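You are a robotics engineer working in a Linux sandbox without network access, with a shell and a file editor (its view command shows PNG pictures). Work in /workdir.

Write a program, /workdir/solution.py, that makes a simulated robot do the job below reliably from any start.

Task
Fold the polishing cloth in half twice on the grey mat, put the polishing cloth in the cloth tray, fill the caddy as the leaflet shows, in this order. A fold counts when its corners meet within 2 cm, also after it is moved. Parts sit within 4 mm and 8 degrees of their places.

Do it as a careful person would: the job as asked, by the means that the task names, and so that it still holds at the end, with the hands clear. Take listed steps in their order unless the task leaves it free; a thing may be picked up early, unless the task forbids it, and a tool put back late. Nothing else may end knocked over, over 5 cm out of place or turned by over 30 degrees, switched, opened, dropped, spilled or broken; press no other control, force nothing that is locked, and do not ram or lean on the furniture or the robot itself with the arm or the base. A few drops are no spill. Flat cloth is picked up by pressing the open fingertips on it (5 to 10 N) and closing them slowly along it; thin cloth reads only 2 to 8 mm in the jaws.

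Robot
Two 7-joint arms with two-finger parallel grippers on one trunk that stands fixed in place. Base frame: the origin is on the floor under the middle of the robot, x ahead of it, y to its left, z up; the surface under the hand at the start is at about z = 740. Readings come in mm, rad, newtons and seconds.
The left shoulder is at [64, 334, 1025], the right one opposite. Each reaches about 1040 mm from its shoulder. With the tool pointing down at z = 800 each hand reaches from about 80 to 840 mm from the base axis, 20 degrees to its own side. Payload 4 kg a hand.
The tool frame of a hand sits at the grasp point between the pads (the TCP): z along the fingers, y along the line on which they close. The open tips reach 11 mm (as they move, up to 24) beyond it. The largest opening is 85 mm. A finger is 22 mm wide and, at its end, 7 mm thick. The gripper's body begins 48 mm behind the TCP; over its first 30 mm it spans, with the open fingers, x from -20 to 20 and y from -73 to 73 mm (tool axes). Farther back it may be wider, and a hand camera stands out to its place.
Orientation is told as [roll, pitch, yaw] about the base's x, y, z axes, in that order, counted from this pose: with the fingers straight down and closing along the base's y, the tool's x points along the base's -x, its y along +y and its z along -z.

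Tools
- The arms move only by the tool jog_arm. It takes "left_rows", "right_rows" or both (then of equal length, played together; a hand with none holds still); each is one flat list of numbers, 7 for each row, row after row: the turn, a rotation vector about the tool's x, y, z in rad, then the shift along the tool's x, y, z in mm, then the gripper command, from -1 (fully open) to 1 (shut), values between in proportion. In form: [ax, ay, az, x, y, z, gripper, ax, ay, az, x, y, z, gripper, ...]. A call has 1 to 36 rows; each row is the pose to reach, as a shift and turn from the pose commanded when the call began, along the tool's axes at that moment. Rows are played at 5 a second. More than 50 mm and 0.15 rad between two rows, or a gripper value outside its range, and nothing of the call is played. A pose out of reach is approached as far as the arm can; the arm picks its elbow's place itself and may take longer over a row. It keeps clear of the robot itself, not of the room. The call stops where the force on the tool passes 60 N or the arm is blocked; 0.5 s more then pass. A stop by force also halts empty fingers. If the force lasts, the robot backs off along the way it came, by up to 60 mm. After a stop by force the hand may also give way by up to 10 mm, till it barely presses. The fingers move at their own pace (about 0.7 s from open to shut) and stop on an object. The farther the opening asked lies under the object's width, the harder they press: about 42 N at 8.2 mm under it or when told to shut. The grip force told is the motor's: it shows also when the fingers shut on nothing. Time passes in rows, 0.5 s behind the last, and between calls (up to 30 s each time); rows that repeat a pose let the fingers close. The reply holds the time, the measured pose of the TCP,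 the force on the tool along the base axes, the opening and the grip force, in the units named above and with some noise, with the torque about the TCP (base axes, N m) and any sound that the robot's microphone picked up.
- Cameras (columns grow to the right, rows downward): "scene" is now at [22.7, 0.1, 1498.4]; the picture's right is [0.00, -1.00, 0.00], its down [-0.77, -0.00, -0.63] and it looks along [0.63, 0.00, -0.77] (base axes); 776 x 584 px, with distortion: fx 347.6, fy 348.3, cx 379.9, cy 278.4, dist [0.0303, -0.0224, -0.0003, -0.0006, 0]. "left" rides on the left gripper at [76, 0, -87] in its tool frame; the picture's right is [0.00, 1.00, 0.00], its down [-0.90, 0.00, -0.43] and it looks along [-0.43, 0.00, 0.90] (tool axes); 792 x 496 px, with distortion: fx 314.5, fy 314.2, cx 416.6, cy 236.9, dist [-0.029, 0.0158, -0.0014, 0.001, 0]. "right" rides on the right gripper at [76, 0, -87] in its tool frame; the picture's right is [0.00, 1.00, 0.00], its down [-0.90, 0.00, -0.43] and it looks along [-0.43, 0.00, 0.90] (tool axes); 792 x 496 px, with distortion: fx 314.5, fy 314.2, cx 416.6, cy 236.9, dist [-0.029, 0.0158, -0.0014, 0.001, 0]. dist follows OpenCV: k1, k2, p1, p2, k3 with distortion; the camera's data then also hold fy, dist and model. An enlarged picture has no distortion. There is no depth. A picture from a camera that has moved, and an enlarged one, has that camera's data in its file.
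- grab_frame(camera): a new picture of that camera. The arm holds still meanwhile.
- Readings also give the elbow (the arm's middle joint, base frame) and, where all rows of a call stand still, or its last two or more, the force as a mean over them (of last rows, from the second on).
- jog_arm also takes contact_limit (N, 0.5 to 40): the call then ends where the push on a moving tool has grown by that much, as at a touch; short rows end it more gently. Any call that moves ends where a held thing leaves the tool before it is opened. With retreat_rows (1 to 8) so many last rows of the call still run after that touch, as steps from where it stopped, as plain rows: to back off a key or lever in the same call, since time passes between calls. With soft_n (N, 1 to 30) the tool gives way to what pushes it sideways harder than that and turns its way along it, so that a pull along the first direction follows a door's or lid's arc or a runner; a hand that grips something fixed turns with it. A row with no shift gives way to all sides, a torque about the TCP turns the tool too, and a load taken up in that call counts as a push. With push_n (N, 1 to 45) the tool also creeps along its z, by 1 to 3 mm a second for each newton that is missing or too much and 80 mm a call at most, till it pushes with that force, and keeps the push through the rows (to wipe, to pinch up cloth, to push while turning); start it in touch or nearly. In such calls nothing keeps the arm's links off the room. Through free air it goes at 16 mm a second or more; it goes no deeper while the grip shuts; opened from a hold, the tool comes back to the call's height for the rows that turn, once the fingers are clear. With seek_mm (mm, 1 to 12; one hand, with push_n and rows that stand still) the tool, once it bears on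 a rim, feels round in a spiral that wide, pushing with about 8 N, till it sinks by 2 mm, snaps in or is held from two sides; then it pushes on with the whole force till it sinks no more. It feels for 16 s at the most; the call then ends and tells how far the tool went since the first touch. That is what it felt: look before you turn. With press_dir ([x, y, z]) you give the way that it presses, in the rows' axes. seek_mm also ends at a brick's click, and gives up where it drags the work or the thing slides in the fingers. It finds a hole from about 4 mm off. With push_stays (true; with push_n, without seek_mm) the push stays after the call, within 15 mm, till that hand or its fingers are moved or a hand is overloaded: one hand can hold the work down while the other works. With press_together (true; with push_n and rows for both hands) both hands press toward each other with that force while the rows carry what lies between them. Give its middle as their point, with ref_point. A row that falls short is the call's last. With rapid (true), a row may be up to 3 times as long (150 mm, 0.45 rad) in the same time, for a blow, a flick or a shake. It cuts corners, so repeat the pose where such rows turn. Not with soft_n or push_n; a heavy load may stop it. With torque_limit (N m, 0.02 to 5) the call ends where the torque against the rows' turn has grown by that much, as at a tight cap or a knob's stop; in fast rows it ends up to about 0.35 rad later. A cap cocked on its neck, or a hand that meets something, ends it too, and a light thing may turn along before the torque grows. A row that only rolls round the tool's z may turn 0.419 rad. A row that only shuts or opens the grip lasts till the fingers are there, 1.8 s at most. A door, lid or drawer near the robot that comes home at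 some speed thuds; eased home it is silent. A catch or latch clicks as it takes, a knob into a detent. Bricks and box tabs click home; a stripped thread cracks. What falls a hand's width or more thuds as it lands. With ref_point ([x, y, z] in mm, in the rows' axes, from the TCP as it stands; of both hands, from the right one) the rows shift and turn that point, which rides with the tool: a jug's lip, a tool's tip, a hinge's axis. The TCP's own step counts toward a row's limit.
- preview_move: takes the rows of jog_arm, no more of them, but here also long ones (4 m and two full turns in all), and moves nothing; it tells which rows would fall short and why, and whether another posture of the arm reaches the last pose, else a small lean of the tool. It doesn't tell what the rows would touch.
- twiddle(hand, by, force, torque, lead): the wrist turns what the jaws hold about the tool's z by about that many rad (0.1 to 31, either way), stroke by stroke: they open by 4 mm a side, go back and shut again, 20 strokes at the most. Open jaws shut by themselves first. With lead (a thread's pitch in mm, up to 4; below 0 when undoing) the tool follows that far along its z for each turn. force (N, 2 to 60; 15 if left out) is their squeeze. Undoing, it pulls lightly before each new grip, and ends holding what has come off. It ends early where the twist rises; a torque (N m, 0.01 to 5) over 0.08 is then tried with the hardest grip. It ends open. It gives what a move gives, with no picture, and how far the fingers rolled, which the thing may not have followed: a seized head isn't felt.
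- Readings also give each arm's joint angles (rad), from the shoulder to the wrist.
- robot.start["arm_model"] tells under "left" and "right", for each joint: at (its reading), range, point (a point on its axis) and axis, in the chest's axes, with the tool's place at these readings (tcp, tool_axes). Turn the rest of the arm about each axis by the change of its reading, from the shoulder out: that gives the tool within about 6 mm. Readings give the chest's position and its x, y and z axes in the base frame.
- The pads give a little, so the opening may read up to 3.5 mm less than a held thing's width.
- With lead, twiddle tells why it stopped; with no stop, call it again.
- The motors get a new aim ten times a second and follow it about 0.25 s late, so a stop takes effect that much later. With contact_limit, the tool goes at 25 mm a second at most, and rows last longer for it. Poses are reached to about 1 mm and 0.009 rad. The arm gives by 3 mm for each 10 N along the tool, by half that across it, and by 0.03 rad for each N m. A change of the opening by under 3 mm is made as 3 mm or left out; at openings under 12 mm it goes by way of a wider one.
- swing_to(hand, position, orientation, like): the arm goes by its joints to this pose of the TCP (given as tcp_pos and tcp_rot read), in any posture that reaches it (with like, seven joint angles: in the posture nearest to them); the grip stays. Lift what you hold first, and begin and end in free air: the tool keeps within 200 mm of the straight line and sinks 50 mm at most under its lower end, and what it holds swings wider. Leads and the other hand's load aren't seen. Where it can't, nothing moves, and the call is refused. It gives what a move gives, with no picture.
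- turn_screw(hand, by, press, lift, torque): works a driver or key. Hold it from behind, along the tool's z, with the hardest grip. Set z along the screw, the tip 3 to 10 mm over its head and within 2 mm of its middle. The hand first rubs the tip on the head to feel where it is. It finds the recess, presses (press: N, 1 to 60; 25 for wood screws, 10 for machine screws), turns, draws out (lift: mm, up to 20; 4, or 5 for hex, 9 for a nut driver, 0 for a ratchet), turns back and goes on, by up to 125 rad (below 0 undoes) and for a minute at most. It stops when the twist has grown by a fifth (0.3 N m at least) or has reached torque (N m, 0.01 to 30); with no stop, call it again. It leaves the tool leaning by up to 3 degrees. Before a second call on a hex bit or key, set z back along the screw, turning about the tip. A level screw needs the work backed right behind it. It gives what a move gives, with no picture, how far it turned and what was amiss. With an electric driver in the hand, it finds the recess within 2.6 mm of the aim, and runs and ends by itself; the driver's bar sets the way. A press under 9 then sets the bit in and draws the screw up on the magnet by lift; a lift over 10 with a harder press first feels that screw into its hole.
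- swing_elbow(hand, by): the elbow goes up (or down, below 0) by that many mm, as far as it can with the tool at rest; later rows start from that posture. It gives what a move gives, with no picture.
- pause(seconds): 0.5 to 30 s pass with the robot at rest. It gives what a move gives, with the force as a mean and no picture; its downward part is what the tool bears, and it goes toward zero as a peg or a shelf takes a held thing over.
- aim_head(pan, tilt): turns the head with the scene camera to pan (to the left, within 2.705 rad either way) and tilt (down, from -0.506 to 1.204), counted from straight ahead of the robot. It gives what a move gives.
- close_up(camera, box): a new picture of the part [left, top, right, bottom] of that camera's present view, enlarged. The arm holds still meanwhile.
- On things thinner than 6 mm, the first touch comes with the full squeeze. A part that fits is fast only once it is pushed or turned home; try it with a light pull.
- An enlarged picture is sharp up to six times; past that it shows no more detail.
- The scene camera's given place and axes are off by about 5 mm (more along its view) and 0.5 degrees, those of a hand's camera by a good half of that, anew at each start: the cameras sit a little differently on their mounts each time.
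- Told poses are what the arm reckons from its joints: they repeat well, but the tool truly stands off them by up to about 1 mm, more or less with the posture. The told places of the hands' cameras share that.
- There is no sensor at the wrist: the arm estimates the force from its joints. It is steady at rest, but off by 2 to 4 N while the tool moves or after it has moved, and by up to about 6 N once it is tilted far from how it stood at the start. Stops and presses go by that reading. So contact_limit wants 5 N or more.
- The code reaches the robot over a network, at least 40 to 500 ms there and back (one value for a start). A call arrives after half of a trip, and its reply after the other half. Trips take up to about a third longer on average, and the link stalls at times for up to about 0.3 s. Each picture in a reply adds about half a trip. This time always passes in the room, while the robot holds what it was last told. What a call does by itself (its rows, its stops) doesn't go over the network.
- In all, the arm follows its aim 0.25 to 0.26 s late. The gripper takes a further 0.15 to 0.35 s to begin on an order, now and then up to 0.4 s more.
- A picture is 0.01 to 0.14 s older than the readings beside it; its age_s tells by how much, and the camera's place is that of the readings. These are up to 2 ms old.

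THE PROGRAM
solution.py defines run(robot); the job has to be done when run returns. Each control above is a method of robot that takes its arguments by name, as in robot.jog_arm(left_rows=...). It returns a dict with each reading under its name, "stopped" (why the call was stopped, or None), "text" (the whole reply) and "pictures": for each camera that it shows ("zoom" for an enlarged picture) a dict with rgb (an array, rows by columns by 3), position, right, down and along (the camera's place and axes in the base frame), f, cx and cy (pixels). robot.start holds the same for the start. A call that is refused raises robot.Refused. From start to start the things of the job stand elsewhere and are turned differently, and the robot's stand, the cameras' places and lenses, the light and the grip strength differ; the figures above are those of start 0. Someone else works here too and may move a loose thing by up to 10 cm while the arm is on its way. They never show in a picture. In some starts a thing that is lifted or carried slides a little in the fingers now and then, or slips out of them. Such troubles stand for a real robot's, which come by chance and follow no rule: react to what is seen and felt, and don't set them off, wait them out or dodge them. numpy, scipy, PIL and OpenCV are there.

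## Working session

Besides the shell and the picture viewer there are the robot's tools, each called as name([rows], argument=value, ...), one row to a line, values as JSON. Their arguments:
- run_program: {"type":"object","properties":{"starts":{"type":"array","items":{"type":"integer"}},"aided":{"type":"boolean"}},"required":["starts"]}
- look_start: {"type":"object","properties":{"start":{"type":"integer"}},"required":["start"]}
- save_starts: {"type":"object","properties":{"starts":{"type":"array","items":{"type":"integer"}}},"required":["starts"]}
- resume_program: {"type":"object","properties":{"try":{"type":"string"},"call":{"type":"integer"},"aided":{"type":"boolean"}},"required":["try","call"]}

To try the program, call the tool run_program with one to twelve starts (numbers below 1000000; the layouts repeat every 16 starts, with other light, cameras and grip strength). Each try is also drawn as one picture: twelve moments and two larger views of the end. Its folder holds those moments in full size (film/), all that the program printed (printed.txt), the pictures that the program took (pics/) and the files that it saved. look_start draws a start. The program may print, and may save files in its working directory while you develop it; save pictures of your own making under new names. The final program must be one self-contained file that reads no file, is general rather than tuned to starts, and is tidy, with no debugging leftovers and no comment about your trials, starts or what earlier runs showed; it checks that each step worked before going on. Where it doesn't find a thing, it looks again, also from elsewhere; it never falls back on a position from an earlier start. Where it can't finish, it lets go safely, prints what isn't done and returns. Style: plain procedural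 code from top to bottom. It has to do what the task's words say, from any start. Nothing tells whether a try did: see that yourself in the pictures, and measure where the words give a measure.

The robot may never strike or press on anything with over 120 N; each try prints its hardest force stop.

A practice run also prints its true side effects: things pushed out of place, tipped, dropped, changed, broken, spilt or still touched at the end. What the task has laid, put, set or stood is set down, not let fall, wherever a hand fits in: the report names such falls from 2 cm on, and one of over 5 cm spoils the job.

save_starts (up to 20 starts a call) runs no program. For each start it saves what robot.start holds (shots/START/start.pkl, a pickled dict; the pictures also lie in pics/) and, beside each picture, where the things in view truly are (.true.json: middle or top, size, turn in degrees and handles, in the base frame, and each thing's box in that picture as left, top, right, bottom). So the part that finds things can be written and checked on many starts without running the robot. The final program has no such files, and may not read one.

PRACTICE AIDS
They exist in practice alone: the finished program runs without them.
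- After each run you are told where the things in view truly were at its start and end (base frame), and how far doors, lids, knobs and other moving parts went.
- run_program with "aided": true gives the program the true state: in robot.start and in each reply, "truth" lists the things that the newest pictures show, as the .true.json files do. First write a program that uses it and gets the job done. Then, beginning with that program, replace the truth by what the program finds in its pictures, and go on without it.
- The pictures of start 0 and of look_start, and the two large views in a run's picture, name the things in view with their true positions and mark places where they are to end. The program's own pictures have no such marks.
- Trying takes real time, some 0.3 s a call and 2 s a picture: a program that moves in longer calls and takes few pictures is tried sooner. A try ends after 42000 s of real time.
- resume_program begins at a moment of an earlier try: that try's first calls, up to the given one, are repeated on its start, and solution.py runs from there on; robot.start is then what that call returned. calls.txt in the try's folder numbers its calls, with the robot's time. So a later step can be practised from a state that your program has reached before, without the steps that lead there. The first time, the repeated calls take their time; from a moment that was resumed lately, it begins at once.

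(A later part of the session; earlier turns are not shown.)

```bash
cd /workdir; cat src/g_cloth.py
```

```text
# ---------------------------------------------------------------- room for the cloth

def spot(ahead, left, up=0.0):
    """A place counted from where the middle of the cloth's near edge is to lie."""
    return state["origin"] + vec(ahead, left, up)


def intrusion(spheres, depth, half_width):
    """How far these balls reach into a patch of the folding area."""
    ahead, left, _ = (spheres[:, :3] - state["origin"]).T
    return np.max(np.minimum(depth - ahead, left + half_width) + spheres[:, 3])


def in_the_way(name, foot, axis):
    return intrusion(part_spheres(name, foot, axis), 370, 255 if axis[2] > 0.9 else 180) > 0


def find_tray_again():
    tray = find_tray(look("scene", state["tray"], 330))
    need(tray is not None, "the tray is not to be seen")
    state["tray"], state["tray turn"] = tray


def move_away(name, room):
    """Set a part down outside the folding area, with that much room round it."""
    standing = state["parts"][name][1][2] > 0.9 or name != "lens brush"
    goals = [place for p in free_spots(name, lambda p: p[1] < spot(0, -200)[1])
             for place in ([(p, Z)] if standing else [lying(name, *p[:2], turn) for turn in (np.pi, -np.pi / 2)])]
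    others = obstacles(name)
    _, goal = best_goal(name, [goal for goal in goals if not in_the_way(name, *goal) and distance(part_spheres(name, *goal), others) > room
                               and on_mat(goal[0], 15) and on_mat(goal[0] + 125 * goal[1], 15)][:12])
    need(goal, f"there is no place to put the {name}")
    shift_part(name, *goal)


def make_room():
    """Choose the folding area, to the right of the tray, and move out of it whatever is in the way."""
    for _ in range(8):
        survey()
        find_tray_again()
        edge = state["tray"][1] - TRAY[0] / 2 * (1 + abs(np.sin(state["tray turn"])))
        state["origin"] = vec(np.clip(395, state["front"] + 55, state["front"] + 120), min(edge - 207, state["wall"] + 530), TABLE)
        name = next((name for name, place in state["parts"].items() if in_the_way(name, *place)), None)
        middle, angle = state["caddy"]
        caddy = caddy_spheres(middle, angle)
        blocks = intrusion(caddy, 150, 160) > 0
        shifts = sorted((vec(x, -y, 0) for x in range(0, 200, 10) for y in range(0, 160, 10)), key=norm)
        shifts = [shift for patch in [(200, 197)] + [(162, 172)] * bool(blocks) for shift in shifts if intrusion(caddy + [*shift, 0], *patch) < 0]
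        if intrusion(caddy, 190, 185) > 0 and shift_caddy(shifts):
            continue
        if name:
            move_away(name, 15)
        elif blocks and state["parts"]:
            move_away(min(state["parts"], key=lambda name: distance(part_spheres(name, *state["parts"][name]), caddy)), 60)
        else:
            return


def return_caddy():
    """Carry the caddy back if it had to make way for the cloth."""
    for _ in range(3):
        if norm(state["caddy shift"]) > 20:
            survey()
            shift_caddy([-share * state["caddy shift"] for share in (1, 0.8, 0.6)])


# ---------------------------------------------------------------- seeing the cloth

def cloth_outline(centre, radius):
    """The outline of the cloth as the head sees it against the mat, with a point for each mm or so."""
    view = look("scene", centre, radius)
    cells = grid(state["front"] + np.arange(-2, 520), state["wall"] + np.arange(40, MAT[1] + 40), TABLE + 2)
    yellow = np.pad(evidence(view, "yellow")[1:-1, 1:-1], 1, constant_values=-1)
    if "lens brush" in state["parts"]:
        foot, axis = state["parts"]["lens brush"]
        handle = project(view, foot + rings([(-4, 12), (90, 12)]) @ axes_along(axis).T)
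        cv2.fillConvexPoly(yellow, cv2.convexHull(handle.astype(np.int32)), -1)
    mask = cv2.morphologyEx((sample(view, yellow, cells) > 0).astype(np.uint8), cv2.MORPH_CLOSE, np.ones((3, 3)))
    contours = [c for c in cv2.findContours(mask, cv2.RETR_EXTERNAL, cv2.CHAIN_APPROX_NONE)[0] if cv2.contourArea(c) > 3000]
    need(contours, "the cloth is not to be seen")
    columns, rows = max(contours, key=cv2.contourArea)[:, 0].T
    note('truth', true_corners() - state['origin'] if TRUTH else 0) #dbg
    return level(cells[0, 0], TABLE) + np.column_stack([rows, columns, 0 * rows])


def tip_toward(outline, way):
    """The cloth's farthest point that way, and the way into the cloth from there."""
    points = np.roll(outline, -np.argmax(outline @ way), axis=0)
    inward = unit(unit(points[35:70].mean(axis=0) - points[0]) + unit(points[-70:-35].mean(axis=0) - points[0]) - 0.3 * unit(way))
    return points[0], inward


def corner_toward(outline, way):
    """The cloth's corner that way, and how far in mm it is from a flat, square one."""
    points = np.roll(outline, -np.argmax(outline @ way), axis=0)[:, :2].astype(np.float32)
    lines = [cv2.fitLine(side, cv2.DIST_HUBER, 0, 0.01, 0.01)[:, 0] for side in (points[18:85], points[-85:-18])]
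    normals = np.array([(line[1], -line[0]) for line in lines])
    meeting = np.linalg.lstsq(normals, [normal @ line[2:] for normal, line in zip(normals, lines)], rcond=None)[0]
    gaps = np.linalg.norm(points - meeting, axis=1)
    return level(points[gaps.argmin()], TABLE), gaps.min() + 25 * abs(normals[0] @ normals[1])


def near_edge(outline):
    """The cloth's near corners by hand, the ways along that edge (leftward) and off it, and the worst flaw in mm."""
    found = {hand: corner_toward(outline, SIDE[hand] * Y - X) for hand in HANDS}
    corners = {hand: found[hand][0] for hand in HANDS}
    along = unit(corners["left"] - corners["right"])
    flaws = [flaw for _, flaw in found.values()] + [abs(norm(corners["left"] - corners["right"]) - CLOTH) / 2]
    note('edge', *[c - state['origin'] for c in corners.values()], np.array(flaws)) #dbg
    return corners, along, np.cross(along, Z), max(flaws)


# ---------------------------------------------------------------- handling the cloth

def slant(hand, inward, forward=0.0):
    """The tool closing along x, with its camera outward and its fingers pointing inward and forward."""
    return pointed(pointed(upright(SIDE[hand] * Y), -SIDE[hand] * Y, inward), X, forward)


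def closing_along(hand, way):
    """The tool straight down and closing that way, with its camera outward or away from the robot."""
    side = np.cross(Z, way)
    return upright(side * np.sign(side @ (X + 1.5 * SIDE[hand] * Y)))


def within_reach(hand, place):
    return norm(level(place - SHOULDER[hand])) < 735


def step_aside(*hands):
    """Take the hands up and out to their own sides."""
    need(move({hand: [(level(state["aim"][hand][0], max(state["aim"][hand][0][2], 830)),), (spot(20, SIDE[hand] * 300, 190), upright(X), 30)]
               for hand in hands}, step=48), "a hand was stopped on its way")


def sweep(grips, layers, tilt):
    """Pin the cloth with one finger and sweep its edge against that finger with the other, which is tilted down a little."""
    press = 2 + 0.8 * (layers > 1)
    above, down, shut = {}, {}, {}
    for hand, (edge, inward, bite) in grips.items():
        R, gap = closing_along(hand, inward), bite + 10 + 2 * layers
        stretch = level(edge + bite * inward - SHOULDER[hand])
        lean = np.clip((norm(stretch) - 705) / 250, 0.15 * (OTHER[hand] in state["pinching"] and R[0, 0] > 0.95), 0.2)
        R = pointed(pointed(R, inward, tilt), R[:, 0], lean * np.sign(stretch @ R[:, 0]))

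        def at(opening, height=0):
            reach = bite - opening / 2
            return tips_at(level(edge + reach * inward, TABLE + height - press + 10 * lean + (opening / 2 + 7) * tilt), R, opening)
        above[hand], down[hand] = [at(gap, 100)] * bool(norm(tips(hand) - edge) > 60) + [at(gap, 26)], at(gap)
        shut[hand] = [at(opening) for opening in np.linspace(gap, 0, 7)[1:]]
    need(move(above, step=48), "a hand was stopped on its way to the cloth")
    move(down, step=6, hold=1, contact_limit=22)
    need(all(tips(hand)[2] < TABLE + 14 for hand in grips), "a finger met something on its way to the cloth")
    note('F', *[state['now'][hand + '_wrist_force'][2] for hand in grips]) #dbg
    move(shut, hold=2)
    note('W', layers, *[width(hand) for hand in grips]) #dbg
    state["pinching"].update({hand: bite for hand, (_, _, bite) in grips.items()})


def pinch(grips, layers=1):
    """Take hold of the cloth; a grip is a point of its edge, the way into it and how far in to pin it.

    A hand that shuts on nothing tries again with more tilt. Returns whether all hold.
    """
    tilt = 0.012 if layers == 1 else 0.07
    for more in (0, 0.02, 0.035):
        sweep(grips, layers, tilt + more)
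        grips = {hand: (edge, inward, bite + 3) for hand, (edge, inward, bite) in grips.items() if width(hand) < 0.9}
        if not grips:
            return True
        move({hand: (state["aim"][hand][0] + 20 * Z,) for hand in grips})
    return False


def release(*hands):
    """Open the fingers a little and draw them up without dragging the cloth."""
    move({hand: (state["aim"][hand][0] + 3 * Z, None, 24) for hand in hands}, hold=1)
    ways = {}
    for hand in hands:
        p, R = state["aim"][hand]
        ways[hand] = [(p + 25 * Z - 8 * level(R[:, 2]), None, 36), (p + 70 * Z - 20 * level(R[:, 2]),)]
        state["pinching"].pop(hand, None)
    move(ways, step=20)


def carry(ways, **options):
    """Move the fingertips that pinch the cloth through these places and rotations."""
    arrived = move({hand: [tips_at(p, R) for p, R in way] for hand, way in ways.items()}, **options)
    need(all(width(hand) > 0.7 for hand in ways), "the cloth slipped")
    need(arrived or "contact_limit" in options, "a hand was stopped as it carried the cloth")


def carry_abreast(span, way, aside=0.0, **options):
    """Carry the cloth with the hands side by side; the way is a list of (ahead, up, slant)."""
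    carry({hand: [(spot(ahead, aside + SIDE[hand] * span / 2, up), slant(hand, inward, inward / 5 + max(spot(ahead, 0)[0] - 680, 0) / 400))
                  for ahead, up, inward in way] for hand in HANDS}, **options)


def lay_out(span, aside=0.0, drag=0.0):
    """Lay the hanging cloth down away from the robot, so that its lowest part is nearest, and look at it."""
    if span > 330:
        carry_abreast(span, [(-20, 235, 0.5), (40, 175, 0.3), (155, 85, 0.15)], step=30)
        carry_abreast(span - 15, [(190, 62, 0.12)])
    else:
        carry_abreast(span, [(-20 - drag, 298, 0.6), (85 - drag, 205, 0.6), (225 - drag, 80, 0.3), (262, 52, 0.3)], aside, step=30)
    return cloth_outline(spot(110, 0), 230)


def straighten(span, outline):
    """Lay the cloth, held by two corners, down anew till its near edge lies straight and centred. Returns its outline or None."""
    aside = 0.0
    for tries in range(3):
        corners, along, _, flaw = near_edge(outline)
        off_centre = (corners["left"] + corners["right"])[1] / 2 - spot(0, 0)[1]
        if flaw < 11 + 2 * tries and -15 < off_centre < 8 and along[1] > 0.99:
            return outline
        if tries < 2:
            aside = np.clip(aside - off_centre * (flaw < 16), -40, 40)
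            carry_abreast(span, [(105, 260, 0.6), (55, 335, 0.6), (-20, 335, 0.6)], aside, hold=4)
            outline = lay_out(span, aside, 55)
    return None


def take_near_side():
    """Pinch the cloth as it lies: its nearest tip with the right hand, its edge near the leftmost tip with the left."""
    step_aside(*HANDS)
    outline = cloth_outline(spot(150, 40), 400)
    near, inward = tip_toward(outline, -X - 0.5 * Y)
    left = tip_toward(outline, Y)[0]
    along = unit(left - near)
    back = np.cross(along, Z)
    side = outline[np.abs((left - outline) @ along - 55) < 2]
    need(pinch({"right": (near, inward, 33)}), "the fingers can't get hold of the cloth")
    carry({"right": [(tips("right") + 8 * Z, pointed(state["aim"]["right"][1], Y - 0.5 * X, 0.3))]})
    need(pinch({"left": (side[np.argmin(side @ back)], back, 38)}), "the fingers can't get hold of the cloth")


def hang_taut():
    """Lift the cloth by both grips and draw them apart till it is taut. Returns their distance."""
    span = min(norm(tips("left") - tips("right")), 380)
    carry_abreast(span, [(110, 150, 0.3), (90, 340, 0.6), (-20, 365, 0.6)], hold=1)
    carry_abreast(min(span + 120, 410), [(-20, 365, 0.6)], step=2.2, contact_limit=5)
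    note('taut', span, norm(tips("left") - tips("right")), state['now']['left_wrist_force'], state['now']['right_wrist_force']) #dbg
    span = norm(tips("left") - tips("right")) - 5
    carry_abreast(span, [(-20, 365, 0.6)], hold=4)
    return span


def trail(hand):
    """Let the cloth hang from one hand and lay it down so that its lowest part lies near the other. Returns its outline."""
    step_aside(OTHER[hand])
    carry({hand: [(spot(ahead, SIDE[hand] * out, up), slant(hand, inward, inward / 5))
                  for ahead, out, up, inward in ((150, 110, 220, 0.45), (20, 40, 365, 0.6), (0, 20, 365, 0.6), (0, 20, 365, 0.6),
                                                 (90, 70, 240, 0.6), (230, 170, 55, 0.6))]}, step=30)
    return cloth_outline(spot(110, 0), 230)


def can_take(hand, tip, inward):
    """Whether this hand gets at a tip of the cloth while the other holds its far side."""
    ahead, left, _ = tip - state["origin"]
    return -SIDE[hand] * left < min(120, 150 - 1.2 * ahead) and within_reach(hand, tip + 32 * inward)


def spread():
    """Lay the cloth out flat, whatever state it is in, and keep hold of its far corners. Returns its outline.

    Whichever way a cloth hangs, its lowest point is a corner. So each hand in turn takes the lowest point,
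    till they hold the two ends of one edge.
    """
    take_near_side()
    hand, by_corner = "right", dict.fromkeys(HANDS, False)
    for _ in range(8):
        span = hang_taut()
        outline = lay_out(span, drag=30 * (255 < span < 308))
        corners, along, back, flaw = near_edge(outline)
        open_wide = span < 310 and along[1] > 0.9 and flaw < 20
        if 255 < span < 308 and along[1] > 0.9 and flaw < (45 if all(by_corner.values()) else 12):
            if min(corner[0] for corner in corners.values()) < spot(16, 0)[0]:
                outline, open_wide = straighten(span, outline), True
                if outline is not None:
                    return outline
        if open_wide:
            carry_abreast(span, [(235, 36, 0.3)])
            release(*HANDS)
            step_aside(*HANDS)
            outline = cloth_outline(spot(110, 0), 230)
            corners, along, back, _ = near_edge(outline)
            grips = {hand: (corners[hand], unit(back - SIDE[hand] * along), 32) for hand in HANDS}
            flaws = {hand: corner_toward(outline, SIDE[hand] * Y - X)[1] for hand in HANDS}
        else:
            if by_corner[hand] and not can_take(hand, *tip_toward(outline, -X)):
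                hand = OTHER[hand]
            if span <= 330:
                carry_abreast(span, [(240, 48, 0.6)])
            release(hand)
            if not can_take(hand, *tip_toward(outline, -X)):
                outline = trail(OTHER[hand])
            tip, inward = tip_toward(outline, -X)
            grips, flaws = {hand: (tip, inward, 32)}, {hand: corner_toward(outline, -X)[1]}
            note('tip', hand, tip - state['origin'], inward, flaws[hand]) #dbg
            hand = OTHER[hand]
        need(pinch(grips), "the fingers can't get hold of the cloth")
        by_corner.update({hand: flaw < 14 and width(hand) < 3.6 for hand, flaw in flaws.items()})
    raise Failed("the cloth won't lie flat")


def fold_once(outline):
    """Bring the far corners, which the hands hold, back onto the near ones. Returns these and the ways along and off their edge."""
    corners, along, back, _ = near_edge(outline)
    span = np.clip(norm(tips("left") - tips("right")), 262, 285)
    middle, ways = (corners["left"] + corners["right"]) / 2 - 5 * along, {}
    for hand in HANDS:
        inset = state["pinching"][hand] / np.sqrt(2) + 2
        R0 = state["aim"][hand][1]
        turn = turn_between(R0, pointed(closing_along(hand, back - SIDE[hand] * along), 0.1 * back - SIDE[hand] * along, 0.25))
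        ways[hand] = [(middle + ahead * back + SIDE[hand] * (span / 2 + 5 * share) * along + up * Z, Rotation.from_rotvec(turn * share).as_matrix() @ R0)
                      for ahead, up, share in ((240, 78, 0), (190, 105, 0.1), (140, 110, 0.3), (85, 80, 0.6), (inset + 14, 35, 0.9), (inset, 10, 1))]
    if not succeeds(carry, ways, step=30, hold=1):
        need(all(norm(tips(hand) - way[-1][0]) < 100 for hand, way in ways.items()), "the cloth slipped")
        move({hand: tips_at(*way[-1]) for hand, way in ways.items()}, step=20)
    release(*HANDS)
    return corners, along, back


def pat(places, height):
    """Tip over what stands up at the top layer's rim and press it flat; a place is a point of the rim and the way in."""
    def way(*stops):
        return {hand: [tips_at(level(place + inside * inward, TABLE + height + up), upright(state["aim"][hand][1][:, 0])) for inside, up in stops]
                for hand, (place, inward) in places.items()}

    need(move(way((42, 60), (42, 25)), step=48), "a hand was stopped on its way to the cloth")
    move(way((40, 13), (12, 11), (8, 6), (8, -3.5)), step=10, hold=1)
    note('F', *[state['now'][hand + '_wrist_force'][2] for hand in places]) #dbg
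    move(way((8, 15), (8, 50)))


def rub(strokes, height):
    """Draw the top layer along with the shut fingertips; a stroke is a place and a shift. Short ones are left out."""
    strokes = {hand: stroke for hand, stroke in strokes.items() if norm(stroke[1]) > 3.5}

    def way(*stops):
        return {hand: [tips_at(level(place + share * shift, TABLE + height + up), upright(state["aim"][hand][1][:, 0])) for share, up in stops]
                for hand, (place, shift) in strokes.items()}

    if strokes:
        note('rub', *[x for hand, (p, s) in strokes.items() for x in (hand, p - state['origin'], s)]) #dbg
        need(move(way((0, 70), (0, 30)), step=48), "a hand was stopped on its way to the cloth")
        move(way((0, 10), (0, -2), (0, -2), (1, -2)), step=8, hold=1)
        note('F', *[state['now'][hand + '_wrist_force'][2] for hand in strokes]) #dbg
        move(way((1, 15), (1, 60)), step=45)


def peek(places, height):
    """Look aslant at near corners of the cloth; a place is a corner and its side. Returns where the top layer's and the lowest lie."""
    views = {hand: [] for hand in places}
    for out, up, tip in ((30, 190, -0.3), (125, 150, 0.12)):
        ways, centres = {}, {}
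        for hand, (corner, side) in places.items():
            outward, centres[hand] = heading(2.1 * side), level(corner + 12 * X - 8 * side * Y, TABLE + height)
            R = pointed(upright(outward), -outward, max(tip, 0))
            eye = centres[hand] + out * outward + up * Z
            ways[hand] = [(eye - R @ state["cameras"][hand]["place"], R, OPEN)]
        need(move(ways, step=48, hold=1), "a hand was stopped on its way")
        for hand in places:
            views[hand].append(look(hand, centres[hand], 58))
    return {hand: layer_corners(views[hand], corner, side, height) for hand, (corner, side) in places.items()}


def match_corners(corners, along, back):
    """Rub the top layer till its corners lie on the two below, a little to the right for the turn that follows. Returns the lower two."""
    inward = {hand: unit(back - SIDE[hand] * along) for hand in HANDS}
    pat({hand: (corners[hand], inward[hand]) for hand in HANDS}, 4)
    for tries in range(5):
        seen = peek({hand: (corners[hand], SIDE[hand]) for hand in HANDS}, 4)
        tops, corners = ({hand: seen[hand][layer] for hand in HANDS} for layer in (0, 1))
        errors = {hand: corners[hand] - (5.5 + 2.5 * SIDE[hand]) * along - tops[hand] for hand in HANDS}
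        note('errors', *errors.values()) #dbg
        need(max(map(norm, errors.values())) < 60, "the first fold is far out")
        left, right = (errors[hand] @ along for hand in HANDS)
        aside, stretch = 0.4 * left + 0.6 * right, max(left - right - 8, 0) / 2
        if max(abs(aside), stretch, *(abs(error @ back) for error in errors.values())) < 4.5 + 2 * tries:
            return corners
        rub({hand: (tops[hand] + 110 * back - 22 * SIDE[hand] * along, 1.3 * max(errors[hand] @ back, 0) * back) for hand in HANDS}, 4)
        rub({hand: (tops[hand] + max(errors[hand] @ back, 0) * back + 28 * inward[hand],
                    1.2 * max(SIDE[hand] * aside + stretch, 0) * SIDE[hand] * along + min(errors[hand] @ back, 0) * back) for hand in HANDS}, 4)
    raise Failed("the corners of the first fold won't meet")


def fold_again(corners, near=64, bite=41):
    """Take the left end of the doubled cloth with both hands and turn it over onto the right end, like a page."""
    along = unit(corners["left"] - corners["right"])
    back = np.cross(along, Z)
    step_aside(*HANDS)
    outline = cloth_outline(spot(80, 0), 200)

    def rim(end, ahead):
        points = outline[np.abs((outline - corners[end]) @ back - ahead) < 6]
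        need(len(points), "the cloth is not where it was")
        return corners[end] + ahead * back + SIDE[end] * np.max(SIDE[end] * (points - corners[end]) @ along) * along

    depth = np.max(((outline - corners["left"]) @ back)[(corners["left"] - outline) @ along < 60], initial=0) - 7
    note('depth', depth) #dbg
    need(130 < depth < 180, "the first fold is not in half")
    places = {"left": depth - 14, "right": near}
    for hand, ahead in places.items():
        need(pinch({hand: (rim("left", ahead), -along, bite)}, layers=2), "the fingers missed the cloth")
        if hand == "left":
            carry({hand: [(tips(hand) + 14 * Z, pointed(pointed(upright(back), -back, 0.2), -along, 0.9))]})
    ends = {"left": rim("right", places["left"] - 2) + (state["pinching"]["left"] + 5) * along,
            "right": corners["right"] + (places["right"] - 4) * back + ((corners["left"] - tips("right")) @ along + 11) * along}
    short = (norm(level(ends["left"] - SHOULDER["left"])) - 690) / 290
    lasts = {"left": pointed(pointed(upright(back), back, np.clip(short / 2, -0.1, 0.2)), -along, max(short + 0.1, 0.54)),
             "right": pointed(pointed(upright(back), back, 0.15 + np.clip(short / 2, 0, 0.15)), along, 0.36)}
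    ways = {}
    for hand, end in ends.items():
        start, first = level(tips(hand), TABLE), state["aim"][hand][1]
        turn = turn_between(first, lasts[hand])
        ways[hand] = [(start + share * (end - start) + up * Z, Rotation.from_rotvec(turn * share).as_matrix() @ first)
                      for share, up in ((0.1, 38), (0.3, 74), (0.5, 90), (0.7, 76), (0.88, 45), (1, 17))]
    carry(ways, step=30, hold=1)
    move({hand: (state["aim"][hand][0] + 3 * Z, None, 26) for hand in HANDS}, hold=1)
    state["pinching"].clear()
    wiped = {hand: state["aim"][hand][0] - 46 * along - 6 * Z for hand in HANDS}
    move({"left": [(wiped["left"],), (wiped["left"] + vec(0, 40, 60),)],
          "right": [(wiped["right"],), (wiped["right"] + 60 * Z, pointed(upright(X), X, 0.15))]}, step=15)
    step_aside("left")
    for ahead in (places["right"], 14):
        pat({"right": (corners["right"] + ahead * back, along)}, 8)
    return along


def match_top_corner(hand, corner, along, height):
    """Rub the uppermost of the four corners onto the lowest."""
    back = np.cross(along, Z)
    diagonal = unit(along + back)
    for tries in range(4):
        top, corner = peek({hand: (corner, -1)}, height)[hand]
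        error = corner + 2 * back - top
        note('error', error) #dbg
        need(norm(error) < 60, "the second fold is far out")
        if norm(error) < 6 + 2 * tries:
            return
        inward = max(error @ along, 0) * along + max(error @ back, 0) * back
        rub({hand: (top + 100 * unit(inward) + 25 * diagonal, 1.2 * inward)}, height)
        rub({hand: (top + inward + 30 * diagonal, 1.1 * (error - inward))}, height)
        pat({hand: (corner, diagonal)}, height)


def put_in_tray(bite=28):
    """Take the folded cloth by its last crease and draw it into the tray. Returns the way from its corners to that crease."""
    step_aside(*HANDS)
    find_tray_again()
    outline = cloth_outline(spot(80, -70), 150)
    far, near = (corner_toward(outline, Y + side * X)[0] for side in (1, -1))
    inward = np.cross(unit(far - near), Z)
    crease = outline[np.argmin(np.linalg.norm(outline - (far + near) / 2 + 5 * X, axis=1))]
    need(pinch({"left": (crease, inward, bite)}, layers=3), "the fingers missed the folded cloth")
    snap("pinched", spot(80, -70), 150) #dbg
    left = heading(state["tray turn"] + np.pi / 2)
    R, end = pointed(closing_along("left", left), -left, 0.5), state["tray"] + (95 - bite) * left
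    way = [tips("left") + vec(20, 10, 30), end - 190 * left + 70 * Z, end - 60 * left + 70 * Z, end + 20 * Z]
    carry({"left": [(p, R) for p in way[:2]]}, step=25) #dbg
    snap("lifted", spot(80, 0), 150); way = way[2:] #dbg
    carry({"left": [(p, R) for p in way]}, step=25, hold=1)
    release("left")
    move({"left": (spot(-20, 480, 200), upright(X))})
    return left
```

```bash
cd /workdir; cat src/c_camera.py src/d_things.py
```

```text
# ---------------------------------------------------------------- cameras

def view_of(picture):
    return {"place": np.array(picture["position"], float), "f": picture["f"], "rgb": picture["rgb"],
            "axes": np.array([picture["right"], picture["down"], picture["along"]], float),
            "centre": vec(picture["cx"], picture["cy"])}


def project(view, points):
    d = (points - view["place"]) @ view["axes"].T
    return view["centre"] + view["f"] * d[..., :2] / np.maximum(d[..., 2:], 10)


def unproject(view, pixels, z):
    """Where the rays through these pixels meet the level z."""
    d = (np.asarray(pixels, float) - view["centre"]) / view["f"]
    rays = d @ view["axes"][:2] + view["axes"][2]
    return view["place"] + rays * (z - view["place"][2]) / np.minimum(rays[..., 2:], -1e-3)


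def sample(view, image, points):
    pixels = project(view, points).astype(np.float32)
    return cv2.remap(image, pixels[..., 0], pixels[..., 1], cv2.INTER_LINEAR, borderMode=cv2.BORDER_REPLICATE)


def grid(xs, ys, z):
    return np.stack(np.broadcast_arrays(xs[:, None], ys[None, :], z), axis=-1)


def corrected(view, fix):
    """The view with its camera shifted and turned (in its own axes) to where it truly sits."""
    return dict(view, place=view["place"] + fix[:3] @ view["axes"],
                axes=Rotation.from_rotvec(fix[3:]).as_matrix() @ view["axes"])


def look(camera, centre, radius):
    """An enlarged picture of the ball round centre, with its colours balanced on what is grey."""
    whole = state["cameras"][camera]
    if camera != "scene":
        p, R = pose(camera)
        whole = dict(whole, place=p + R @ whole["place"], axes=whole["axes"] @ R.T)
    size = vec(*whole["rgb"].shape[1::-1])
    reach = radius * whole["f"] / max((centre - whole["place"]) @ whole["axes"][2], 1)
    half = size / 2 * np.clip(2 * reach / size[1], 1 / 6, 1)
    middle = np.clip(project(whole, centre), half, size - half)
    box = [int(v) for v in (*(middle - half), *(middle + half))]
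    picture = state["robot"].close_up(camera=camera, box=box)["pictures"]["zoom"]
    return develop(corrected(view_of(picture), state["fix"][camera]))


def develop(view):
    rgb = cv2.GaussianBlur(view["rgb"].astype(np.float32) + 4, (0, 0), 0.8)
    few = rgb[::6, ::6].reshape(-1, 3)
    grey = few[(few.min(axis=1) > 0.72 * few.max(axis=1)) & (few.min(axis=1) > 70)]
    rgb /= np.median(grey, axis=0) if len(grey) > 50 else 150
    hue, saturation, value = cv2.split(cv2.cvtColor(rgb, cv2.COLOR_RGB2HSV))
    return dict(view, hue=hue, saturation=saturation, value=value, tone=np.log(rgb.min(axis=2)))


def evidence(view, colour):
    """For each pixel, from -1 to 1, whether it has that colour; 0 where it is too dark to tell."""
    hue, spread, saturation = COLOURS[colour]
    near = (spread - np.abs((view["hue"] - hue + 180) % 360 - 180)) / 5
    sure = np.clip((view["value"] - 0.25) / 0.15, 0, 1)
    return np.clip(np.minimum(near, (view["saturation"] - saturation) / 0.1), -1, 1) * sure


def blobs(mask, bridge=1):
    """The pixels (column, row) of each patch of a mask, the largest first."""
    joined = cv2.dilate(mask.astype(np.uint8), np.ones((bridge, bridge), np.uint8))
    _, labels, stats, _ = cv2.connectedComponentsWithStats(joined)
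    found = [np.argwhere((labels == k) & mask)[:, ::-1] for k in 1 + np.argsort(-stats[1:, 4])[:10]]
    return sorted((pixels for pixels in found if len(pixels) > 25), key=len, reverse=True)


def best_fit(score, guess, steps):
    """The numbers near guess that give the highest score, and that score."""
    guess, steps = np.array(guess, float), np.array(steps, float)
    for size in (1.0, -0.3):
        start = np.vstack([np.zeros(len(guess)), size * np.eye(len(guess))])
        fit = minimize(lambda q: -score(guess + q * steps), start[0], method="Nelder-Mead",
                       options={"initial_simplex": start, "xatol": 0.02, "fatol": 1e9, "maxfev": 250})
        guess = guess + fit.x * steps
    return guess, -fit.fun


def contrast(view, image, points, outward, reach):
    """From -1 to 1, how much darker the picture is just outside these edge points than inside."""
    steps = (reach * 0.45 ** np.arange(4))[:, None, None] * outward
    drop = sample(view, image, points - steps) - sample(view, image, points + steps)
    return float(np.mean(np.tanh(drop / 0.25)))


def calibrate_hand_camera(hand):
    """Find where the camera truly sits from the edges of the open fingers against the mat."""
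    p, R = pose(hand)
    state["fix"][hand] = np.zeros(6)
    view = look(hand, p + 4 * R[:, 2], 36)
    edges = [((x, side * OPEN / 2, 11), (0, 0, -1)) for side in (1, -1) for x in np.linspace(-6, 6, 12)]
    edges += [((-11, side * OPEN / 2, z), (1, 0, 0)) for side in (1, -1) for z in np.linspace(-12, 5, 12)]
    points, inward = np.swapaxes(edges, 0, 1) @ R.T
    image, shifts = np.log(view["value"]), [np.zeros(3), 6 * Z, -6 * Z, 4 * Y, -4 * Y]
    for reach in (14, 3):
        def score(shift):
            return contrast(corrected(view, vec(*shift, 0, 0, 0)), image, p + points, inward, reach) - (norm(shift) / 60) ** 2
        shift, quality = max((best_fit(score, shift, [reach / 5] * 3) for shift in shifts), key=lambda fit: fit[1])
        shifts = [shift]
    note('handcal', hand, shift, quality) #dbg
    state["fix"][hand] = vec(*shift, 0, 0, 0)
    return quality > 0.4


# ---------------------------------------------------------------- finding the things

def axes_along(axis):
    """A rotation whose z lies along axis."""
    x = unit(np.cross(axis, Y if abs(axis[1]) < 0.8 else Z))
    return np.column_stack([x, np.cross(axis, x), axis])


def rings(profile):
    turn = np.linspace(0, 2 * np.pi, 20, endpoint=False)
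    return np.vstack([np.column_stack([r * np.cos(turn), r * np.sin(turn), h + 0 * turn]) for h, r in profile])


def rounded(half_x, half_y, radius, z):
    turn = np.concatenate([np.linspace(k, k + 1, 4) for k in range(4)]) * np.pi / 2
    signs = np.repeat([(1, 1), (-1, 1), (-1, -1), (1, -1)], 4, axis=0)
    flat = signs * vec(half_x - radius, half_y - radius) + radius * np.column_stack([np.cos(turn), np.sin(turn)])
    return np.column_stack([flat, np.full(16, z)])


def matcher(view, colour, pieces, pixels, margin, area=np.inf, floor=0.0):
    """A score from 0 to 1 for how well a model, put at a place and turned, covers a patch of its colour.

    The model is a row of convex pieces along its z, each coloured, black, white or of no sure shade.
    """
    low = np.maximum(pixels.min(axis=0) - margin, 0).astype(int)
    high = (pixels.max(axis=0) + margin).astype(int)
    window = np.s_[low[1]:high[1], low[0]:high[0]]
    own, value = evidence(view, colour)[window], view["value"][window]
    dark = np.clip((0.65 - value) / 0.15, -1, 1) * (own < 0.3)
    white = np.clip((value - 1.1) / 0.15, -1, 1) * (own < 0)
    shades = ("background", "colour", "black", "white", "unsure")
    gains = np.stack([0 * own, own, 0.4 * dark, 0.2 * white, 0.4 * np.maximum(own, 0)]).astype(np.float32)
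    shrink = min(1.0, 200 / max(own.shape))
    gains = np.stack([cv2.resize(gain, None, fx=shrink, fy=shrink, interpolation=cv2.INTER_AREA) for gain in gains])
    total = np.clip(np.maximum(gains[1], 0).sum(), floor * shrink ** 2, area * shrink ** 2) + 1

    def score(place, R):
        canvas = np.zeros(gains.shape[1:], np.uint8)
        facing = (view["place"] - place) @ R[:, 2] > 50
        for shade, points in pieces if facing else pieces[::-1]:
            outline = (project(view, place + points @ R.T) - low + 0.5) * shrink - 0.5
            hull = cv2.convexHull(np.clip(outline * 16, -3e4, 3e4).astype(np.int32))
            cv2.fillConvexPoly(canvas, hull, shades.index(shade), shift=4)
        return float(np.take_along_axis(gains, canvas[None], 0).sum() / total)
    return score


def part_matcher(view, name, pixels, scale, **limits):
    pieces = [(shade, rings(profile)) for shade, profile in PARTS[name]["shape"]]
    score = matcher(view, PARTS[name]["colour"], pieces, pixels, 45 * scale, **limits)
    return lambda foot, axis: score(foot, axes_along(axis))


def lying(name, x, y, angle):
    """The foot and axis of a part that lies on its side with its grip at x, y."""
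    part = PARTS[name]
    axis = unit(heading(angle) + part["slope"] * Z)
    return vec(x, y, TABLE + part["width"] / 2) - part["middle"] * axis, axis


def on_mat(p, margin=0.0):
    """Whether a place is on the mat and not behind the leaflet."""
    eye, (left, right) = state["cameras"]["scene"]["place"], state["leaflet"]
    hidden = all(np.cross(unit(level(b - a)), p - a)[2] > -max(margin, 0) for a, b in ((left, right), (eye, right), (left, eye)))
    return not hidden and p[0] > state["front"] + margin and state["wall"] + margin < p[1] < state["wall"] + MAT[1]


def over_caddy(p, margin):
    middle, angle = state["caddy"]
    return np.all(np.abs((level(p) - level(middle)) @ spin(Z, angle))[:2] < vec(*CADDY[:2]) / 2 + margin)


def find_part(view, name):
    """The part's foot and axis, standing or lying, or None if the view doesn't show it."""
    part, best = PARTS[name], (0.35, None)
    middle = unproject(view, np.array(view["rgb"].shape[1::-1]) / 2, TABLE + 40)
    bridge = int(30 * view["f"] / norm(middle - view["place"])) if part["label"] else 3
    for pixels in blobs(evidence(view, part["colour"]) > 0.3, bridge):
        if pixels.min() < 1 or np.any(pixels + 2 > view["rgb"].shape[1::-1]):
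            continue
        centre = (pixels.min(axis=0) + pixels.max(axis=0)) / 2
        upright_at, flat_at = (unproject(view, centre, TABLE + z) for z in (part["middle"], part["width"] / 2))
        scale = view["f"] / ((upright_at - view["place"]) @ view["axes"][2])
        share = len(pixels) / scale ** 2 / (part["width"] * 2 * part["middle"])
        if not on_mat(upright_at, -25) or not 0.15 < share < 1.8 or np.abs(flat_at - state["tray"]).max() < TRAY[0] / 2:
            continue
        score = part_matcher(view, name, pixels, scale, area=1.1 * len(pixels))
        fits = []
        for z in (TABLE, TABLE + CADDY[2]) if over_caddy(upright_at, 35) else (TABLE,):
            q, quality = best_fit(lambda q: score(level(q, z), Z), unproject(view, centre, z + part["middle"])[:2], (5, 5))
            if z == TABLE or over_caddy(q, 0):
                fits.append((quality + 0.03, (level(q, z), Z)))
        angle = max(np.arange(24) * np.pi / 12, key=lambda angle: score(*lying(name, *flat_at[:2], angle)))
        for flip in (0, np.pi):
            q, quality = best_fit(lambda q: score(*lying(name, *q)), (*flat_at[:2], angle + flip), (4, 4, 0.1))
            foot, axis = lying(name, *q)
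            if min(foot[1], (foot + 2 * part["middle"] * axis)[1]) > state["wall"] - 8:
                fits.append((quality, (foot, axis)))
        note('part', name, upright_at, *[fit[0] for fit in fits]) #dbg
        best = max([best] + fits, key=lambda fit: fit[0])
    return best[1]


def search(view, points, outward, z, depths, angles):
    """The place, within these depths of the mat, and the turn at which a bright shape's edges show best."""
    xs, ys = state["front"] + np.arange(-100, 700, 4), state["wall"] + np.arange(-100, 1000, 4)
    cells = grid(xs, ys, z)
    slopes = np.gradient(cv2.GaussianBlur(sample(view, view["tone"], cells), (0, 0), 0.7))
    pixels = project(view, cells)
    shown = np.all((pixels > 0) & (pixels < view["rgb"].shape[1::-1]), axis=-1)
    spectra = rfft2(shown * np.array(slopes) / (np.hypot(*slopes) + 0.04))
    allowed = (cells[..., 0] > state["front"] + depths[0]) & (cells[..., 0] < state["front"] + depths[1])
    guesses = []
    for angle in angles:
        turn, stencil = spin(Z, angle).T, np.zeros((2, len(xs), len(ys)), np.float32)
        rows, columns, _ = np.round(points @ turn / 4).astype(int).T
        stencil[:, rows, columns] = -(outward @ turn).T[:2]
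        response = allowed * irfft2(np.sum(spectra * rfft2(stencil).conj(), axis=0), stencil.shape[1:])
        guesses.append((response.max(), cells.reshape(-1, 3)[response.argmax()], angle))
    return max(guesses, key=lambda guess: guess[0])[1:]


def caddy_edges():
    """Points on the edges of the caddy's top and its empty holes, and the ways off the top from them."""
    edges = [(vec(x, s * CADDY[1] / 2, 0), s * Y) for s in (1, -1) for x in np.linspace(-92, 92, 32)]
    edges += [(vec(s * CADDY[0] / 2, y, 0), s * X) for s in (1, -1) for y in np.linspace(-20, 20, 10)]
    for centre, diameter in (part["hole"] for name, part in PARTS.items() if name not in state["seated"]):
        edges += [(centre * X + heading(a) * diameter / 2, -heading(a)) for a in np.arange(24) * np.pi / 12]
    return np.swapaxes(edges, 0, 1)


def fit_caddy(view, middle, angle):
    """Match the caddy's edges near a guess. Returns its place and how well they match."""
    points, outward = caddy_edges()

    def score(q, reach):
        turn = spin(Z, q[2]).T
        return contrast(view, view["tone"], level(q, TABLE + CADDY[2]) + points @ turn, outward @ turn, reach)

    q = (*middle[:2], angle)
    for reach in (7, 2):
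        q, quality = best_fit(lambda q: score(q, reach), q, (reach / 3, reach / 3, reach / 200))
    note('caddy', q, quality) #dbg
    return (level(q, TABLE + CADDY[2]), q[2]), quality


def find_caddy(view):
    """The middle of the caddy's top and the bearing of its largest hole, or None."""
    fits, angles = [], np.arange(-45, 45) * np.pi / 45
    if "caddy" in state:
        fits.append(fit_caddy(view, *state["caddy"]))
        angles = state["caddy"][1] + (angles[25:66] if state["seated"] else angles)
    if not fits or fits[0][1] < 0.42:
        fits.append(fit_caddy(view, *search(view, *caddy_edges(), TABLE + CADDY[2], (0, 520), angles)))
    place, quality = max(fits, key=lambda fit: fit[1])
    return place if quality > 0.25 and on_mat(place[0]) and norm(place[0] - state.get("caddy", place)[0]) < 160 else None


def find_tray(view):
    """The middle of the blue tray on the mat and its turn, or None."""
    pieces = [("colour", np.vstack([rounded(TRAY[0] / 2, TRAY[0] / 2, 10, z) for z in (0, TRAY[1])]))]
    for pixels in blobs(evidence(view, "blue") > 0.3, 5)[:3]:
        (x, y), sides, _ = cv2.minAreaRect(unproject(view, pixels, TABLE + TRAY[1] / 2)[:, :2].astype(np.float32))
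        if all(0.85 < side / TRAY[0] < 1.25 for side in sides):
            score = matcher(view, "blue", pieces, pixels, 20)
            q, quality = best_fit(lambda q: score(vec(*q[:2], TABLE), spin(Z, q[2])), (x, y, 0), (4, 4, 0.03))
            note('tray', q, quality) #dbg
            return vec(*q[:2], TABLE), q[2]
    return None


def find_bounds(view, tray):
    """Note the table's front edge, the wall on the right and the foot of the leaflet."""
    def edge(places, saturation):
        return places[np.argmax(np.median(np.gradient(saturation, axis=0), axis=1))]

    xs = tray[0] - np.arange(TRAY[0] / 2 + 15, 350)
    state["front"] = front = edge(xs, sample(view, view["saturation"], grid(xs, tray[1] - np.arange(0, 600, 5), TABLE)))
    xs, ys = front + np.r_[10:80:4, 380:650:8], tray[1] + np.arange(0, 250)
    state["wall"] = edge(ys, sample(view, view["saturation"], grid(xs, ys, TABLE)).T) - MAT[1]
    foot = np.linspace(-0.5, 0.5, 90)[:, None] * LEAFLET * Y
    middle, angle = search(view, foot, np.tile(-X, (90, 1)), TABLE, (330, 620), np.arange(-0.4, 0.41, 0.015))
    state["leaflet"] = middle + spin(Z, angle) @ foot[-1], middle + spin(Z, angle) @ foot[0]
```

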